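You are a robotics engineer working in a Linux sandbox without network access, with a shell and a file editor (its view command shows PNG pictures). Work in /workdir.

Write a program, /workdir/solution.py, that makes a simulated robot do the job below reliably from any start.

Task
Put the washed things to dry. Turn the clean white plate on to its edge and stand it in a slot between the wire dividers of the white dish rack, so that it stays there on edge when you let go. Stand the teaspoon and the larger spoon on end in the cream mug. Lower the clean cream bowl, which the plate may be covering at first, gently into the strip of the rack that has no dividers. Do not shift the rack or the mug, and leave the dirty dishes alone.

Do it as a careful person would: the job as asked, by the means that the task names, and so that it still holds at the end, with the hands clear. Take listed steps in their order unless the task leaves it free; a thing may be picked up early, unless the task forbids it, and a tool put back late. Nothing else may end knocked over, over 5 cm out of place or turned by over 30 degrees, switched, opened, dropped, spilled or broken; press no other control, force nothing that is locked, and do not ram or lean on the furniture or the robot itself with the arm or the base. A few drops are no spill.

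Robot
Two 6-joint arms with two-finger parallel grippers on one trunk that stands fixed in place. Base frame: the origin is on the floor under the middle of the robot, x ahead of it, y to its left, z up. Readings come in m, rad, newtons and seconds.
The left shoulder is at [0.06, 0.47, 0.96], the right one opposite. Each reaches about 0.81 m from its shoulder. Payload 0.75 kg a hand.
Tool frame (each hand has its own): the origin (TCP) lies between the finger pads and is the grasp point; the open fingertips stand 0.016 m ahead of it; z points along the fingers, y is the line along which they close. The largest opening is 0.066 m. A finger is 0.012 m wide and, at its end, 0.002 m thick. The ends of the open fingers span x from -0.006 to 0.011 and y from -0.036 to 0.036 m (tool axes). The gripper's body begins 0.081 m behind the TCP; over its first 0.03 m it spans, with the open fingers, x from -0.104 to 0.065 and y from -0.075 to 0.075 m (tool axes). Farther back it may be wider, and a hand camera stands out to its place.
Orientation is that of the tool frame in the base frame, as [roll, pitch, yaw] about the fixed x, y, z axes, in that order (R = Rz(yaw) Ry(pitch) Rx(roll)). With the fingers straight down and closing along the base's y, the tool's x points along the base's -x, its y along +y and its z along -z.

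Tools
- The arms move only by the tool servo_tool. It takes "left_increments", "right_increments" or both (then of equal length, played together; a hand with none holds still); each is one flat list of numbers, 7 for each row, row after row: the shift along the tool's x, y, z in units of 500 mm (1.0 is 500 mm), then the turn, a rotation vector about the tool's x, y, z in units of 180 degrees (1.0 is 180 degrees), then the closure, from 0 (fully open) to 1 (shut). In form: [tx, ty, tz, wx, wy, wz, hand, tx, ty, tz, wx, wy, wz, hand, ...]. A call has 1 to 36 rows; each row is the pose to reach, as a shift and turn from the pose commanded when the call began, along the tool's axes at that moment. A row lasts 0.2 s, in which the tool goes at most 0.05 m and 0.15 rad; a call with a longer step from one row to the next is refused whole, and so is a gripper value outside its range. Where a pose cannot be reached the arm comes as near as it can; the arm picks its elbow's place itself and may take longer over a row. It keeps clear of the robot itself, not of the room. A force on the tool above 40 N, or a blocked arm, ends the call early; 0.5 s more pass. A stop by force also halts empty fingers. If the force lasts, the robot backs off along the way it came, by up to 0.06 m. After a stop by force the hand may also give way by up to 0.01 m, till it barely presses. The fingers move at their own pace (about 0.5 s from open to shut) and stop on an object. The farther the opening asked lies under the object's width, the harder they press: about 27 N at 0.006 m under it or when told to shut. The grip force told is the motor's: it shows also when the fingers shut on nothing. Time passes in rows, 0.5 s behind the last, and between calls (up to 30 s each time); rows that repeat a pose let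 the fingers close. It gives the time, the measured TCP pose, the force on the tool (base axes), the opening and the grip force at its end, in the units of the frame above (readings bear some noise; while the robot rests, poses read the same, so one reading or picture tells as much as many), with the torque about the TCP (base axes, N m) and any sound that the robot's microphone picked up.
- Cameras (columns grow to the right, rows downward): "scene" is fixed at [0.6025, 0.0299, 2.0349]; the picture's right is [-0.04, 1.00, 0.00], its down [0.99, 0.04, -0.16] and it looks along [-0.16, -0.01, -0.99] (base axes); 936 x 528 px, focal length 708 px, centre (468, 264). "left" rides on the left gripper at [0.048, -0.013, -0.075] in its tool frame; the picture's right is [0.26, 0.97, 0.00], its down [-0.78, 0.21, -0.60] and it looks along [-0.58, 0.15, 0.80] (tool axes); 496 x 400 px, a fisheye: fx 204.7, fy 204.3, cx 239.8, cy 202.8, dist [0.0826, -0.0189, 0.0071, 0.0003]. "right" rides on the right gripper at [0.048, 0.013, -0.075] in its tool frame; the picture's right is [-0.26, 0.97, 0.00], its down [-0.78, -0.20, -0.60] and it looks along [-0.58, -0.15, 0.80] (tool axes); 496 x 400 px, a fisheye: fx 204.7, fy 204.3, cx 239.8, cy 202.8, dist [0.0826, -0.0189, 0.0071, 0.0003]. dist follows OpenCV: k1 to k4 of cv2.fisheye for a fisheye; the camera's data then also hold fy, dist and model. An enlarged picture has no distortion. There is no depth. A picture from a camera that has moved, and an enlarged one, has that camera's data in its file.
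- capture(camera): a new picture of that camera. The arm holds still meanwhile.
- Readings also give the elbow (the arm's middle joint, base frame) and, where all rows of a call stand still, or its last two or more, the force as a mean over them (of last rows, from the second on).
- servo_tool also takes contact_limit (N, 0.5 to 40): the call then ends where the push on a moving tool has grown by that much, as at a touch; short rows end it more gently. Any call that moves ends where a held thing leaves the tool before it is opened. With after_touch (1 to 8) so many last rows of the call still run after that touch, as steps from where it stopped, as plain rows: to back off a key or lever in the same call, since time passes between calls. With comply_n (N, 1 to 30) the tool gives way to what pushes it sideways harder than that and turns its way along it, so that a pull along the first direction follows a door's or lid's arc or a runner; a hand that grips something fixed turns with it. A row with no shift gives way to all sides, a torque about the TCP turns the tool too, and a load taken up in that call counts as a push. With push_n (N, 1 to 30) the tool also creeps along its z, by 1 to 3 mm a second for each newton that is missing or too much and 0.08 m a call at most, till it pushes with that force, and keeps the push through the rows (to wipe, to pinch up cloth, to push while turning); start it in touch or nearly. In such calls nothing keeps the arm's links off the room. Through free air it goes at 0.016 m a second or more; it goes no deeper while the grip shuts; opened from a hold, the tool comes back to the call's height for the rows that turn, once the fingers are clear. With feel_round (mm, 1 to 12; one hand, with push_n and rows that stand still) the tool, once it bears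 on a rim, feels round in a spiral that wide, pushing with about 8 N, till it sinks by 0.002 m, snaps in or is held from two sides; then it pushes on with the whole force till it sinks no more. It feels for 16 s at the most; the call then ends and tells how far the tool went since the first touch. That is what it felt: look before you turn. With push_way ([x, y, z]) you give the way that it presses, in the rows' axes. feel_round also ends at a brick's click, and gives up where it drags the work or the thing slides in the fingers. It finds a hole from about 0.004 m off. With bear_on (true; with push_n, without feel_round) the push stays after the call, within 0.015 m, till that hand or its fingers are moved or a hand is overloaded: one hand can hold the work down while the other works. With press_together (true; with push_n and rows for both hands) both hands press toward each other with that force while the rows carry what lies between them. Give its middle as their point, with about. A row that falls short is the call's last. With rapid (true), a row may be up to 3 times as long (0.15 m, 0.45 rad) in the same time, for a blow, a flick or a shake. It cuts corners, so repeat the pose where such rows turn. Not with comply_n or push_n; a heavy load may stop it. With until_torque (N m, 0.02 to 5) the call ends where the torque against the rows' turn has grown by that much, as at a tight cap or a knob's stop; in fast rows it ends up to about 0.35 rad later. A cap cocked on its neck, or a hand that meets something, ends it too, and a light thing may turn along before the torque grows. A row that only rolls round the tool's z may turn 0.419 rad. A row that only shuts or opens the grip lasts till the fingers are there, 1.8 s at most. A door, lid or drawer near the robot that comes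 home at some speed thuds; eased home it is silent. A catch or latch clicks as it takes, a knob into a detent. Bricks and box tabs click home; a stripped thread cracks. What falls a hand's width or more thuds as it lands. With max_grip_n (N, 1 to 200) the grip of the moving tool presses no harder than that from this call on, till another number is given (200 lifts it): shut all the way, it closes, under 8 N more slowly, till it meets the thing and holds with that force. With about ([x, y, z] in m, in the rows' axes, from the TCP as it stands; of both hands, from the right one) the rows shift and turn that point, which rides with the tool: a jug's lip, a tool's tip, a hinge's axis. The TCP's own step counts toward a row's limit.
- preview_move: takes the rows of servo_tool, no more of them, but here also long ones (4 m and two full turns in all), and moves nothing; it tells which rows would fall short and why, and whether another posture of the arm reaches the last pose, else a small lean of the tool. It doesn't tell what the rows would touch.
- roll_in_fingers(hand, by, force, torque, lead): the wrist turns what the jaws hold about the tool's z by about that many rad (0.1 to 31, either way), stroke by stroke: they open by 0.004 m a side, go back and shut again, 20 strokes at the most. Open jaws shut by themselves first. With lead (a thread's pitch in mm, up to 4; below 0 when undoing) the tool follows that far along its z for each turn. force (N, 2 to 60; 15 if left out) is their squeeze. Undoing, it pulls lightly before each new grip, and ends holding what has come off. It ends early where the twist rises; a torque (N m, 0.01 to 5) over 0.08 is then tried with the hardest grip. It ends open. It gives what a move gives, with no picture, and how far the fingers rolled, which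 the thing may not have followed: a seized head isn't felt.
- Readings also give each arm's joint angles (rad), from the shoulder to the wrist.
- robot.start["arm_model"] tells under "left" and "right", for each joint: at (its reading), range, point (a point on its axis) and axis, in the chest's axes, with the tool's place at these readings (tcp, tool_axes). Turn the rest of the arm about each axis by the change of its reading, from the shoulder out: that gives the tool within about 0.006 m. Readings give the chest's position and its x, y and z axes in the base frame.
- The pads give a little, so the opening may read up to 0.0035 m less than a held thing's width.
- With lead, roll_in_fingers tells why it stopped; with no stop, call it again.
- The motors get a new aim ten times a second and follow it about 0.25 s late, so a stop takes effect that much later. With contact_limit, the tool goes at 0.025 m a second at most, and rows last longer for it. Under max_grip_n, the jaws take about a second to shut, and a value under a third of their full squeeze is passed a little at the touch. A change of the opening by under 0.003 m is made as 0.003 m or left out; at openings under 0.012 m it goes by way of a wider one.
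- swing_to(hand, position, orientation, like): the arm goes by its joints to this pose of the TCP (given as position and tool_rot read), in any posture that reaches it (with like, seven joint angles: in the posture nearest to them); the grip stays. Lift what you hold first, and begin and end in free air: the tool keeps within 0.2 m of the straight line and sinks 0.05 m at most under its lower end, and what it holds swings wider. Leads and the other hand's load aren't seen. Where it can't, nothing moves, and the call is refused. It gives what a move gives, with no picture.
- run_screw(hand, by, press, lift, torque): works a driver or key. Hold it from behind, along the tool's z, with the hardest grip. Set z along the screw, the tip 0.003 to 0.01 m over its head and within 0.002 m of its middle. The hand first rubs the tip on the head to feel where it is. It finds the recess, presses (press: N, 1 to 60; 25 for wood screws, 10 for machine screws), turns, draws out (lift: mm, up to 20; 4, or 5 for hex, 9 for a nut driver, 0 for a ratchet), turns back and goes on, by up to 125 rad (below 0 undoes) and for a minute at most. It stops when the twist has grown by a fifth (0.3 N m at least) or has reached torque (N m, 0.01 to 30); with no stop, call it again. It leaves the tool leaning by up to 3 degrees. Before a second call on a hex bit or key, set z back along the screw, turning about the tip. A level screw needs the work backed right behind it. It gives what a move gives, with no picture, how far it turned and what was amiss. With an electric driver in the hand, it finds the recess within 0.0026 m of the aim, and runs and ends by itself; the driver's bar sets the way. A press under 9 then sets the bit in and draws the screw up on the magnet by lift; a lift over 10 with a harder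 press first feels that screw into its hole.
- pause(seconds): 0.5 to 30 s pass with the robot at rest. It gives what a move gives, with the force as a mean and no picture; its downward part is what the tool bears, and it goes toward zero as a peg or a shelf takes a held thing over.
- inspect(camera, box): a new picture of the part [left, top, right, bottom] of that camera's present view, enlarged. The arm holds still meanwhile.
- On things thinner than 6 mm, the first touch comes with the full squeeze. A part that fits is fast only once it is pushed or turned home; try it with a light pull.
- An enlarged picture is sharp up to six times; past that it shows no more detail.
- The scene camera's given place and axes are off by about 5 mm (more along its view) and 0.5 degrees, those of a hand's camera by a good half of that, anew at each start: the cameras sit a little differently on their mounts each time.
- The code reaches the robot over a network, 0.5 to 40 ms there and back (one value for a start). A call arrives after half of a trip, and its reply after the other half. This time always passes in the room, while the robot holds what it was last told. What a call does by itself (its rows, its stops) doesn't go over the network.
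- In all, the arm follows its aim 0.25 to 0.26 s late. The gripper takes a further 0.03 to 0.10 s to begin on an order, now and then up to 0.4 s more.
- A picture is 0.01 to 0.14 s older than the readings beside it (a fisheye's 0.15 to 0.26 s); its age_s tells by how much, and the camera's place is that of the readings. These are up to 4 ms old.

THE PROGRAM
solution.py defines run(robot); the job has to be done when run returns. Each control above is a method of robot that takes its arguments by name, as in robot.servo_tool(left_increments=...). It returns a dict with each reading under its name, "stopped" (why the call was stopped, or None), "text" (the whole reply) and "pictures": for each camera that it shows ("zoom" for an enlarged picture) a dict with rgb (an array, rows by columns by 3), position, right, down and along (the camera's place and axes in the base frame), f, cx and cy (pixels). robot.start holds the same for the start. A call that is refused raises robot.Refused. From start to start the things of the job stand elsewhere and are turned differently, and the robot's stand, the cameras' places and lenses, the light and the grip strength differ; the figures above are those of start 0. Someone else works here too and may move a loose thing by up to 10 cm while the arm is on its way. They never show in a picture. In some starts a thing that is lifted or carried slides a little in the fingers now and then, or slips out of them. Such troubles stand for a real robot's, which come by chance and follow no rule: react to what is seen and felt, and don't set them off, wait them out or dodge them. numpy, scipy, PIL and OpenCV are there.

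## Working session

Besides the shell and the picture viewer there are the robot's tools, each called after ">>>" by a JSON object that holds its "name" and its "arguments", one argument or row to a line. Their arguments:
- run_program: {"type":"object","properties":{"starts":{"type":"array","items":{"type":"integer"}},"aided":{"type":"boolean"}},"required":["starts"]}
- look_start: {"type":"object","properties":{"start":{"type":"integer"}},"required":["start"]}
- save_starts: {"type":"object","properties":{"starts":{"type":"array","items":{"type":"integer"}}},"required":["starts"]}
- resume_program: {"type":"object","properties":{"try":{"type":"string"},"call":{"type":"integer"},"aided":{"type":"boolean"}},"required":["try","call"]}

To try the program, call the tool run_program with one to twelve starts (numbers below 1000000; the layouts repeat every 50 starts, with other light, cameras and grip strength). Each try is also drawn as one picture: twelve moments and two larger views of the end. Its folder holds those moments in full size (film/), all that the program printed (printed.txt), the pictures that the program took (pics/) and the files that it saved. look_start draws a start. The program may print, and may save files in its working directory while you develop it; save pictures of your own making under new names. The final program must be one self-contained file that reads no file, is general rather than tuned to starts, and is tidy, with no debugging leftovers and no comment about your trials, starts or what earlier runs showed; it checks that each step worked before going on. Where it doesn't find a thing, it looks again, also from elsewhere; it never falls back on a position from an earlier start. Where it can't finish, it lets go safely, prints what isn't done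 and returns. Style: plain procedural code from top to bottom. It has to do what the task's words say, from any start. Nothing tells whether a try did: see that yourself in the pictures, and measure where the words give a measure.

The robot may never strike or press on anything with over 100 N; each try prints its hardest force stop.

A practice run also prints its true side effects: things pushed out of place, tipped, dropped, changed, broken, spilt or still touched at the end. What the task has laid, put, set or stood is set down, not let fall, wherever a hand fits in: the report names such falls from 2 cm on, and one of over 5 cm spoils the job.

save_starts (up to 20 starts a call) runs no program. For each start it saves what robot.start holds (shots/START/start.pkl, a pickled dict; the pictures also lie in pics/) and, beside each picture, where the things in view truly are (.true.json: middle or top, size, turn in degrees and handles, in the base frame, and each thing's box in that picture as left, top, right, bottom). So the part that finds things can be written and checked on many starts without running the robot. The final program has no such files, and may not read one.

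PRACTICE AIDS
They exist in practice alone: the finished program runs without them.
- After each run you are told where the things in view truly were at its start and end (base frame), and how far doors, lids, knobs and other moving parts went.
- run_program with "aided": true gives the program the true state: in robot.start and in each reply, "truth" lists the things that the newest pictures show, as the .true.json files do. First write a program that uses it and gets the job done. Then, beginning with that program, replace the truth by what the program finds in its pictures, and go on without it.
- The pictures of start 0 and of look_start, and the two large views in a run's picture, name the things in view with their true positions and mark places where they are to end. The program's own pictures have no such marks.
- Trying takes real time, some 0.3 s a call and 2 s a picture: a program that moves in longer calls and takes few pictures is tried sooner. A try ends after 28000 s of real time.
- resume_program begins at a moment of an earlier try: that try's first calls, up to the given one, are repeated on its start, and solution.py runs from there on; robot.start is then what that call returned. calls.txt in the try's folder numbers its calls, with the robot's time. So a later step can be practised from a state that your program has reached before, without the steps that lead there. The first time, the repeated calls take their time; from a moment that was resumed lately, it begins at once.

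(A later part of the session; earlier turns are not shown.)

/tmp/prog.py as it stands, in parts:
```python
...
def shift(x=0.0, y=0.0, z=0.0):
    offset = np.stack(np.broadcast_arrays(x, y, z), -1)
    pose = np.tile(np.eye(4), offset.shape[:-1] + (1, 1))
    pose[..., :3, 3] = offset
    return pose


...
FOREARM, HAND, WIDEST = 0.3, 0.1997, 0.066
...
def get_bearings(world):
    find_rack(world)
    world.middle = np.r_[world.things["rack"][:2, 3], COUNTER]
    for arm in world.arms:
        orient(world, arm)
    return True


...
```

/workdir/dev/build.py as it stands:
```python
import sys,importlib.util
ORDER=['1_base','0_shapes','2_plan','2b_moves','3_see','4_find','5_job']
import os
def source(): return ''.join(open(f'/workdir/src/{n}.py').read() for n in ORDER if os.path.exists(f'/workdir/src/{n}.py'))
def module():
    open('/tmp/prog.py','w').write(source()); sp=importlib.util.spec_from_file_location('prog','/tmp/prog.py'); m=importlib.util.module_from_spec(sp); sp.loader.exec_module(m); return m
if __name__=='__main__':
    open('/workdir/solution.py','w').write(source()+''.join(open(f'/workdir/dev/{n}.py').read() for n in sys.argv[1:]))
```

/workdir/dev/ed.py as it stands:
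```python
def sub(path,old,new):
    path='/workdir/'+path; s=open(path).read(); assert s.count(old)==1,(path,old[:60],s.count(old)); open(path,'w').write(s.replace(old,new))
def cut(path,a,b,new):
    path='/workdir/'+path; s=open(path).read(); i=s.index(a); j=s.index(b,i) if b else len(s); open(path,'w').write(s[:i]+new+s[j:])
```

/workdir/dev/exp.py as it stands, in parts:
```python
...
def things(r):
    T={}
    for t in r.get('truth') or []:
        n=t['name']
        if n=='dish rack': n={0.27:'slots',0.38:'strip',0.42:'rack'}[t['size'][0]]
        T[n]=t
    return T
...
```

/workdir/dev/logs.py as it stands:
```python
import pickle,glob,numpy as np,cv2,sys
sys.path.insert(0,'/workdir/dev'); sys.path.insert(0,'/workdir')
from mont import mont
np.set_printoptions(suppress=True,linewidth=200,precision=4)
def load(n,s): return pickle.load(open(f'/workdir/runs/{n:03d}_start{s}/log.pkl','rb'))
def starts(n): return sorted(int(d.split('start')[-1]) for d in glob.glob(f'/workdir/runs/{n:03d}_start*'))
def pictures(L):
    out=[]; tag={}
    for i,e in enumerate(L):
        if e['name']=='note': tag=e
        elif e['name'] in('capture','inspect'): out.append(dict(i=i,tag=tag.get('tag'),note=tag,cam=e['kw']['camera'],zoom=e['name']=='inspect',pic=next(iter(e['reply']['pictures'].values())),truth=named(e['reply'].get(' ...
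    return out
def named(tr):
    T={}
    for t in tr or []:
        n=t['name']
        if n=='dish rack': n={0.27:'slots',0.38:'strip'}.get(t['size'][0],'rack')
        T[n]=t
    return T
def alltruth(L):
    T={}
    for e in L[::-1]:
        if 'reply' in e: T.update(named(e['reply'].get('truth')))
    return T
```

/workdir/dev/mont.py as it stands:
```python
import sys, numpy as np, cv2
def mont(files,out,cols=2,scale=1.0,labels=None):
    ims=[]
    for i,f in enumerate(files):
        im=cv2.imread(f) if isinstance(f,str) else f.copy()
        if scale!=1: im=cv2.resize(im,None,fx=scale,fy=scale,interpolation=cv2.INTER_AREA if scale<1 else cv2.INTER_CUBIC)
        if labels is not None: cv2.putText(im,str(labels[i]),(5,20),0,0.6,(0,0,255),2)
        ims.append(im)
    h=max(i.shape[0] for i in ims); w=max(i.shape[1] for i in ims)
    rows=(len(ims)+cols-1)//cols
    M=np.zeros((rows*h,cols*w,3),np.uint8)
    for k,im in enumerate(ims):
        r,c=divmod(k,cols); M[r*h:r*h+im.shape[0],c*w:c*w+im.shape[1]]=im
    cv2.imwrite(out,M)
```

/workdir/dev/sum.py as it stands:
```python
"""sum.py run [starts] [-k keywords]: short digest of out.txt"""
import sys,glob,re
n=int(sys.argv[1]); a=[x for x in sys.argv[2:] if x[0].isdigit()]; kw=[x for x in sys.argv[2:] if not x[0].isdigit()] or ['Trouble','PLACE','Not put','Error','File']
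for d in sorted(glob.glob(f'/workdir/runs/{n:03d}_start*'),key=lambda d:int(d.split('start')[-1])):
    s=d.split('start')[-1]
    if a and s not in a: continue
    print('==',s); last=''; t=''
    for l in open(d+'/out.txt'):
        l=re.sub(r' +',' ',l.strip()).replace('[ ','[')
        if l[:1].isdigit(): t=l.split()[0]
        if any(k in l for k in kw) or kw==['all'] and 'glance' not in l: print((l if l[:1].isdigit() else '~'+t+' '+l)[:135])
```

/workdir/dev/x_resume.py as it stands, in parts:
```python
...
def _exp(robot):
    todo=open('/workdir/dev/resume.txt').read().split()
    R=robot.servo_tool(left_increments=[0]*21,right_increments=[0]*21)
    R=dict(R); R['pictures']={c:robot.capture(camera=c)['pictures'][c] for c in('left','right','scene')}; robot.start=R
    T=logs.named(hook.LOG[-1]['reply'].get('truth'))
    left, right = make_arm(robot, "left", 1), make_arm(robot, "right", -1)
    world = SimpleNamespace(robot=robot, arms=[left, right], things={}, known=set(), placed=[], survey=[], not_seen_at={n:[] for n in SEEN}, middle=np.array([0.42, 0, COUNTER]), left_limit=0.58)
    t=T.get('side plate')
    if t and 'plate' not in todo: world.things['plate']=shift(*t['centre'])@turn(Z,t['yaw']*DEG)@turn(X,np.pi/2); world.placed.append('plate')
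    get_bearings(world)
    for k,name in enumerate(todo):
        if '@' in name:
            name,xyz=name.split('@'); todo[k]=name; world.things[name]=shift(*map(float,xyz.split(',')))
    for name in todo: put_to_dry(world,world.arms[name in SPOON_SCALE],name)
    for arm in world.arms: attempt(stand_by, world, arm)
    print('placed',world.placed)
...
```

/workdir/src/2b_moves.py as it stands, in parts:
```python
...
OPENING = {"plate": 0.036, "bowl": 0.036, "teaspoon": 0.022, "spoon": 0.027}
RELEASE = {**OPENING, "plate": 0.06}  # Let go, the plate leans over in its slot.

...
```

```bash
cd /workdir; cat dev/moved.py; python3 - <<'E'
import sys; sys.path.insert(0,'/workdir/dev')
import logs,numpy as np
for s in(117,112,114,107):
    L=logs.load(36,s); last=None; print('==',s)
    for i,e in enumerate(L):
        t=logs.named(e.get('reply',{}).get('truth')).get('strip')
        if t:
            p=np.array(t['top'][:2])*1000
            if last is not None and np.abs(p-last).max()>=1:
                R=e['reply']; print(i,(p-last).round(),e.get('held',[0,0,0,''])[3][:20],'F',np.round(R.get('left_wrist_force',0)),'w',R.get('left_gripper_width'),'z',round(R['left_position'][2],3) if 'left_position' in R else '')
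            last=p
E
```

```text
"""moved.py run [starts]: when the rack or the mug moved"""
import sys; sys.path.insert(0,'/workdir/dev')
from logs import *
import glob
n=int(sys.argv[1])
for s in ([int(x) for x in sys.argv[2:]] or starts(n)):
    L=load(n,s); last={}; held=''; out=[]
    for i,e in enumerate(L):
        if 'held' in e: held=e['held'][0]+':'+e['held'][3].split('<',2)[-1][:18]
        elif e['name']=='servo_tool': held=''
        T=named(e.get('reply',{}).get('truth'))
        for k,key in(('strip','top'),('mug','centre')):
            if k in T and key in T[k]:
                p=np.array(T[k][key][:2])*1000
                if k not in last: last[k]=p
                if np.linalg.norm(p-last[k])>2.5: out.append('%d %s %s %s'%(i,k,(p-last[k]).round().astype(int),held)); last[k]=p
    print(s,'; '.join(out[:8]))
== 117
117 [ 0. -1.]  F [-2.  6. -9.] w 0.0598 z 1.105
644 [ 0. -1.] follow<slide<creep<p F [-1.  2. -0.] w 0.003 z 1.023
647 [ 0. -1.] follow<slide<creep<p F [ -7.  18. -10.] w 0.003 z 1.006
648 [-1.  0.] follow<slide<creep<p F [-0.  1.  2.] w 0.003 z 1.006
649 [ 0. -1.] follow<slide<creep<p F [ 3. -2.  6.] w 0.003 z 1.004
652 [ 0. -1.] follow<slide<creep<p F [ 2. -2.  5.] w 0.003 z 0.993
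656 [ 0. -1.] follow<slide<creep<p F [1. 2. 7.] w 0.003 z 0.986
658 [ 0. -1.]  F [ 2. -5.  2.] w 0.036 z 0.987
== 112
118 [ 0. -1.]  F [-4.  4. -5.] w 0.0598 z 1.103
120 [ 0. -1.]  F [ 2. -2. -5.] w 0.0598 z 1.107
122 [ 0. -1.]  F [ 14. -15.   7.] w 0.0598 z 1.125
125 [ 0. -1.]  F [ -2.   3. -10.] w 0.0598 z 1.136
126 [-1. -1.]  F [ 0.  1. -9.] w 0.0598 z 1.163
== 114
119 [ 0. -1.]  F [-0.  0.  0.] w 0.0596 z 1.126
120 [ 0. -1.]  F [ 6. -5.  0.] w 0.0596 z 1.124
122 [ 0. -1.]  F [ 6. -4. -2.] w 0.0596 z 1.135
123 [ 0. -1.]  F [ 2.  0. -8.] w 0.0596 z 1.139
== 107
113 [ 0. -1.]  F [-0.  2. -3.] w 0.0603 z 1.105
114 [ 0. -1.]  F [ 4. -0. -7.] w 0.0603 z 1.104
```

```bash
cd /workdir; cat > dev/rel.py <<'E'
"""rel.py run start i j: left tcp, plate and rack round a release"""
import sys; sys.path.insert(0,'/workdir/dev')
from t_hand import *
r,s,i,j=map(int,sys.argv[1:5]); L=load(r,s)
for k in range(i,j):
    e=L[k]
    if e['name']!='servo_tool': continue
    R=e['reply']; T=named(R.get('truth')); p=T.get('side plate',{}); q=T.get('strip',{})
    M=Rotation.from_euler('xyz',R['left_tool_rot']).as_matrix()
    print(k,'w%2.0f'%(R['left_gripper_width']*1e3),'tcp',(np.array(R['left_position'])*1e3).round().astype(int),'z',M[:,2].round(2),'y',M[:,1].round(2),'plate',(np.array(p.get('centre',0))*1e3).round().astype(int),p.get('tilt'),p.get('yaw'),'rack',(np.array(q.get('top',[0,0])[:2])*1e3).round().astype(int))
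E
python3 dev/rel.py 36 112 112 130; python3 dev/rel.py 36 113 112 126
```

```text
112 w 4 tcp [ 462  100 1111] z [ 0.5  -0.27 -0.82] y [-0.17 -0.96  0.21] plate [ 493  102 1028] 86 -7.0 rack [367 -50]
113 w 4 tcp [ 462  100 1106] z [ 0.5  -0.26 -0.83] y [-0.17 -0.96  0.21] plate [ 493  102 1023] 86 -6.0 rack [367 -50]
114 w 4 tcp [ 462  100 1106] z [ 0.5  -0.27 -0.82] y [-0.17 -0.96  0.21] plate [ 493  103 1023] 86 -6.0 rack [367 -50]
115 w 4 tcp [ 461  101 1105] z [ 0.51 -0.27 -0.82] y [-0.17 -0.96  0.21] plate [ 492  103 1023] 86 -6.0 rack [367 -50]
116 w 4 tcp [ 460  100 1105] z [ 0.51 -0.27 -0.82] y [-0.17 -0.96  0.21] plate [ 492  102 1023] 86 -6.0 rack [367 -50]
117 w60 tcp [ 461  101 1105] z [ 0.51 -0.26 -0.82] y [-0.17 -0.96  0.2 ] plate [ 497   99 1022] 83 -5.0 rack [367 -50]
118 w60 tcp [ 458  102 1103] z [ 0.5  -0.25 -0.83] y [-0.17 -0.97  0.19] plate [ 498   96 1021] 80 -10.0 rack [367 -51]
119 w60 tcp [ 457  101 1103] z [ 0.5  -0.25 -0.83] y [-0.16 -0.97  0.19] plate [ 498   95 1021] 80 -10.0 rack [367 -51]
120 w60 tcp [ 457  100 1107] z [ 0.5  -0.26 -0.83] y [-0.17 -0.96  0.2 ] plate [ 498   95 1021] 81 -10.0 rack [367 -52]
121 w60 tcp [ 457  102 1114] z [ 0.51 -0.27 -0.82] y [-0.17 -0.96  0.21] plate [ 498   94 1021] 80 -10.0 rack [367 -52]
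122 w60 tcp [ 454  105 1125] z [ 0.52 -0.28 -0.81] y [-0.17 -0.96  0.22] plate [ 498   94 1021] 80 -10.0 rack [367 -53]
123 w60 tcp [ 447  108 1125] z [ 0.51 -0.26 -0.82] y [-0.16 -0.97  0.2 ] plate [ 497   93 1021] 80 -10.0 rack [367 -53]
124 w60 tcp [ 443  110 1128] z [ 0.5  -0.26 -0.83] y [-0.16 -0.97  0.2 ] plate [ 499   93 1020] 80 -10.0 rack [367 -53]
125 w60 tcp [ 442  109 1136] z [ 0.5  -0.27 -0.82] y [-0.17 -0.96  0.21] plate [ 500   92 1020] 81 -10.0 rack [367 -54]
126 w60 tcp [ 426  118 1163] z [ 0.52 -0.27 -0.81] y [-0.17 -0.96  0.21] plate [ 503   94 1021] 83 -5.0 rack [366 -55]
127 w60 tcp [ 422  278 1201] z [ 0.39 -0.06 -0.92] y [0.9  0.26 0.36] plate [ 505   91 1020] 81 -8.0 rack [366 -55]
128 w60 tcp [ 382  368 1221] z [ 0.24  0.01 -0.97] y [0.05 1.   0.03] plate [ 505   91 1020] 81 -8.0 rack [366 -55]
129 w60 tcp [ 381  368 1222] z [ 0.24  0.01 -0.97] y [0.05 1.   0.03] plate [ 505   91 1020] 81 -8.0 rack [366 -55]
112 w 4 tcp [ 460   98 1116] z [ 0.49 -0.3  -0.82] y [-0.11 -0.95  0.28] plate [ 494  101 1031] 86 -5.0 rack [367 -50]
113 w 4 tcp [ 460   97 1108] z [ 0.49 -0.3  -0.82] y [-0.11 -0.95  0.28] plate [ 494  101 1024] 86 -5.0 rack [367 -50]
114 w 4 tcp [ 461   96 1107] z [ 0.49 -0.3  -0.82] y [-0.12 -0.95  0.28] plate [ 494  101 1023] 86 -6.0 rack [367 -50]
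115 w 4 tcp [ 460   96 1107] z [ 0.49 -0.3  -0.81] y [-0.12 -0.95  0.28] plate [ 494  100 1023] 86 -6.0 rack [367 -50]
116 w 4 tcp [ 460   97 1107] z [ 0.5  -0.31 -0.81] y [-0.12 -0.95  0.29] plate [ 493  101 1023] 86 -6.0 rack [367 -50]
117 w 4 tcp [ 459   97 1107] z [ 0.5  -0.3  -0.81] y [-0.12 -0.95  0.28] plate [ 493  101 1023] 86 -6.0 rack [367 -50]
118 w60 tcp [ 459   97 1105] z [ 0.5  -0.3  -0.81] y [-0.12 -0.95  0.27] plate [ 497   97 1021] 81 -9.0 rack [367 -50]
119 w60 tcp [ 457   97 1104] z [ 0.49 -0.29 -0.82] y [-0.12 -0.96  0.27] plate [ 500   96 1021] 80 -10.0 rack [367 -51]
120 w60 tcp [ 456   98 1104] z [ 0.49 -0.29 -0.82] y [-0.12 -0.96  0.26] plate [ 500   96 1021] 81 -10.0 rack [367 -51]
121 w60 tcp [ 456   97 1106] z [ 0.49 -0.29 -0.82] y [-0.12 -0.96  0.27] plate [ 502   95 1020] 80 -9.0 rack [367 -51]
122 w60 tcp [ 454   98 1114] z [ 0.5  -0.3  -0.81] y [-0.12 -0.95  0.28] plate [ 505   95 1020] 81 -8.0 rack [367 -52]
123 w60 tcp [ 451  101 1120] z [ 0.5  -0.31 -0.81] y [-0.12 -0.95  0.28] plate [ 505   95 1020] 81 -8.0 rack [367 -52]
124 w60 tcp [ 448  106 1126] z [ 0.5  -0.3  -0.81] y [-0.12 -0.95  0.28] plate [ 505   95 1020] 81 -8.0 rack [367 -52]
125 w60 tcp [ 443  106 1127] z [ 0.49 -0.29 -0.82] y [-0.12 -0.96  0.27] plate [ 505   95 1020] 81 -8.0 rack [367 -52]
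```

```bash
cd /workdir; python3 - <<'E'
import sys; sys.path.insert(0,'/workdir/dev')
from ed import sub
sub('src/2b_moves.py','RELEASE = {**OPENING, "plate": 0.06}','RELEASE = {**OPENING, "plate": WIDEST}')
E
cat > dev/callno.py <<'E'
"""callno.py run start logindex: the call number for resume_program"""
import sys; sys.path.insert(0,'/workdir/dev')
import logs
r,s,i=map(int,sys.argv[1:]); L=logs.load(r,s); print(sum('reply' in e and e['name'] in('servo_tool','capture','inspect') for e in L[:i+1]),L[i]['reply'].get('time'))
E
python3 dev/callno.py 36 106 377; echo "spoon@0.44,-0.31,0.9" > dev/resume.txt; python3 dev/build.py diag x_resume; grep -n "^32[0-9] \|^33[0-9] " runs/036_start106/calls.txt | head -14
```

```text
326 479.4
320:320 472.1 s servo_tool
321:321 472.8 s servo_tool
322:322 473.6 s servo_tool
323:323 474.3 s servo_tool
324:324 475.7 s servo_tool
325:325 477.1 s servo_tool
326:326 479.4 s servo_tool
327:327 480.5 s servo_tool
328:328 484.7 s servo_tool
329:329 488.7 s servo_tool
330:330 488.7 s capture
331:331 489.2 s inspect
332:332 493.5 s servo_tool
333:333 495.7 s servo_tool
```

```bash
cd /workdir; python3 - <<'E'
p='/workdir/dev/x_resume.py'; s=open(p).read()
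s=s.replace("world.things[name]=shift(*map(float,xyz.split(',')))","world.things[name]=shift(*map(float,xyz.split(','))); world.not_seen_at[name].append(world.things[name])")
s=s.replace("    get_bearings(world)\n","    if 'teaspoon' not in ' '.join(todo): world.placed.append('teaspoon')\n    get_bearings(world)\n")
open(p,'w').write(s)
E
python3 dev/build.py diag x_resume
```

```text
(no output)
```

>>> {"name": "resume_program", "arguments": {
  "try": "036_start106",
  "call": 329,
  "aided": true
}}

```text
start 106: the program ran to its end; ended at 899 s after 295 calls; force stops 0; side effects: none; picture: runs/037_start106/film.png
truly, at the start (base frame, m): side plate middle [0.51, 0.38, 0.972], turned -90.0 degrees; dish rack top [0.395, -0.035, 0.924], turned 91.0 degrees; teaspoon middle [0.375, -0.436, 0.907], turned 174.0 degrees; drying mug top [0.523, -0.375, 0.907], turned -80.0 degrees; spoon middle [0.359, -0.345, 0.909], turned -180.0 degrees; cereal bowl middle [0.51, 0.38, 0.934], turned -90.0 degrees; mug middle [0.526, -0.393, 0.947], turned -80.0 degrees; dish rack middle [0.442, 0.006, 0.963], turned 91.0 degrees; dishwasher program dial middle [0.313, -0.413, 0.782], turned to 0.0 degrees (shut 0.0, open 240.0); dish cloth middle [0.44, -0.747, 0.904], its own corners [[0.303, -0.63, 0.903], [0.317, -0.881, 0.904], [0.576, -0.867, 0.905], [0.559, -0.611, 0.903]], 100% lying open
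truly, at the end (base frame, m): side plate middle [0.406, -0.031, 1.023], turned 2.0 degrees; dish rack top [0.395, -0.035, 0.924], turned 91.0 degrees; teaspoon middle [0.535, -0.363, 0.971], turned -125.0 degrees; drying mug top [0.522, -0.38, 0.907], turned -80.0 degrees; spoon middle [0.49, -0.4, 0.998], turned 11.0 degrees; cereal bowl middle [0.511, 0.38, 0.934], turned -90.0 degrees; dish rack top [0.525, 0.007, 0.924], turned 91.0 degrees; spray bottle trigger middle [0.414, 0.661, 1.125], turned to -0.0 degrees (shut 0.0, open 20.0); mug middle [0.525, -0.397, 0.947], turned -80.0 degrees; spray bottle middle [0.45, 0.655, 1.035], turned -10.0 degrees; cooker hood low fan button middle [0.654, -0.428, 1.562], slid to -0.0 (shut 0.0, open 0.002); front ring knob middle [0.663, -0.359, 0.913], turned to 0.0 degrees (shut 0.0, open 270.0); cooker hood light button middle [0.654, -0.378, 1.562], slid to -0.0 (shut 0.0, open 0.002); cooker hood high fan button middle [0.654, -0.463, 1.562], slid to -0.0 (shut 0.0, open 0.002)
truly, parts that move: dishwasher program dial turns from 0 (shut) to 240 (open) degrees: 0 at the start, 0 to 0 on the way, 0 at the end; spray bottle trigger turns from 0 (shut) to 20 (open) degrees: -0 at the start, -0 to -0 on the way, -0 at the end; back ring knob turns from 0 (shut) to 270 (open) degrees: 0 at the start, 0 to 0 on the way, 0 at the end; front ring knob turns from 0 (shut) to 270 (open) degrees: 0 at the start, 0 to 0 on the way, 0 at the end; kitchen scale tare button slides from 0 (shut) to 2 (open) mm: -0 at the start, -0 to -0 on the way, -0 at the end; top drawer slides from 0 (shut) to 475 (open) mm: 0 at the start, 0 to 0 on the way, 0 at the end; kettle switch turns from 0 (shut) to 14 (open) degrees: 0 at the start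, 0 to 0 on the way, 0 at the end; second drawer slides from 0 (shut) to 475 (open) mm: 0 at the start, 0 to 0 on the way, 0 at the end
```

```bash
cd /workdir; python3 dev/sum.py 37 106 all | cut -c1-140; python3 dev/moved.py 37
```

```text
== 106
7 rack 0.66 [0.441 0.016 0.9 ] [0. 0.]
33 recognise mug 3 best 0.69 other 0.37 [0.521 -0.364 0.9 ] tilt 0 err [2 0 1]
33 recognise spoon 3 best 0.00 other 0.41 NONE
44 recognise mug 5 best 0.69 other 0.43 [0.521 -0.364 0.9 ] tilt 0 err [2 0 1]
44 recognise spoon 5 best 0.00 other 0.41 NONE
55 recognise mug 7 best 0.70 other 0.43 [0.515 -0.366 0.9 ] tilt 0 err [-4 -2 1]
55 recognise spoon 7 best 0.41 other 0.41 [0.44 -0.302 0.9 ] tilt 0 err [-3 -2 0]
55 choose 0.010 [-0.02 -0.22 -0.27 -0. 0.84 0.18 -0.56 0.03 0.01 0. ]
55 choose 0.005 [-0.01 -0. -0.26 0. 0.47 0.07 -0.25 -1.38]
58 sight spoon 0.37 True [-2. 2. -0.] 3deg err [-5 0 0]
62 sight spoon 0.44 True [-7. 4. -0.] 1deg err [-11 4 0]
80 short pick [-0. 1. -1.] w 0.027
~80 Trouble: the fingers did not get a good hold of the spoon
101 recognise mug 3 best 0.69 other 0.41 [0.521 -0.367 0.9 ] tilt 0 err [3 -1 1]
101 recognise spoon 3 best 0.00 other 0.36 NONE
112 recognise mug 5 best 0.69 other 0.42 [0.521 -0.367 0.9 ] tilt 0 err [3 -1 1]
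112 recognise spoon 5 best 0.00 other 0.36 NONE
123 recognise mug 7 best 0.69 other 0.42 [0.516 -0.368 0.9 ] tilt 0 err [-2 -1 1]
123 recognise spoon 7 best 0.36 other 0.38 [0.447 -0.291 0.9 ] tilt 0 err [1 4 0]
123 choose 0.008 [-0.02 -0.19 -0.18 -0.08 0.34 0.18 -1.48 -0.81 0.01 0. ]
123 choose 0.007 [-0.02 -0.09 -0.27 0.04 1. -0.05 -0.08 -2. ]
126 sight spoon 0.32 True [2. -7. -0.] 7deg err [3 -3 0]
130 sight spoon 0.42 True [-3. 2. -0.] 1deg err [0 -2 0]
150 short pick [-1. -1. 3.] w 0.027
200 choose 0.001 [-0.05 -0.03 -0.04 0. 0.41 0.41 -1.74 -0.69 0. 0. ]
203 sight spoon 0.55 True [12. 1. -0.] 2deg err [-4 0 -3]
207 sight spoon 0.48 True [-3. -3. 0.] 1deg err [-6 -3 -3]
230 short pick [-0. 0. 2.] w 0.027
242 sight mug 0.54 True [-1. -4. -0.] 0deg err [-3 -3 1]
242 choose 0.000 [0.42 0.11 0.16 0. 0. ]
260 grip spoon 0.25 [4. 9. 12.] [98. -24. 20.] hand [12. -7. 4.] err [3 0 -1]
260 choose 0.015 [0.17 0.21 1.96 0. 0. ]
262 choose 0.000 [0.17 -2.21 -0.34 0. 0. ]
279 grip spoon 0.32 [8. -2. 4.] [-4. 3. -3.] hand [-2. 1. 6.] err [0 1 -1]
279 choose 0.000 [0.17 -2. -0.2 0. 0. ]
323 short put [-0. 0. -1.] w 0.0014
346 IN PLACE spoon 0.40 err [-2 2 -2] true [0.49, -0.4, 0.998] 81
~346 placed ['plate', 'teaspoon', 'spoon']
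~346 cpu 79 calls 349
106 152 mug [-1 -3] spoon:creep<pick<move_to
```

View /workdir/runs/037_start106/film.png

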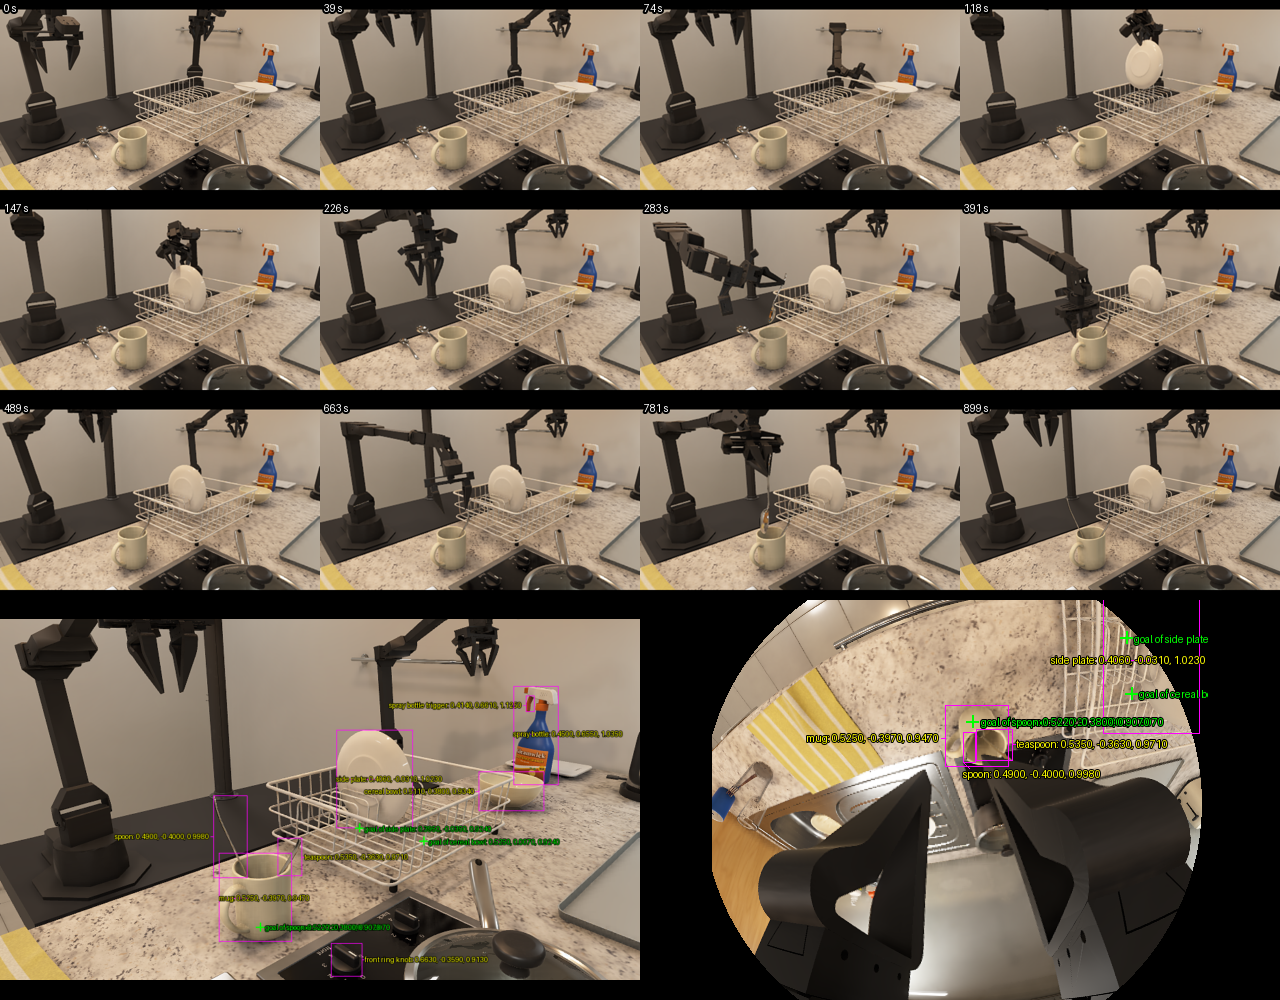

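```bash
cd /workdir; python3 dev/build.py diag
```

```text
(no output)
```

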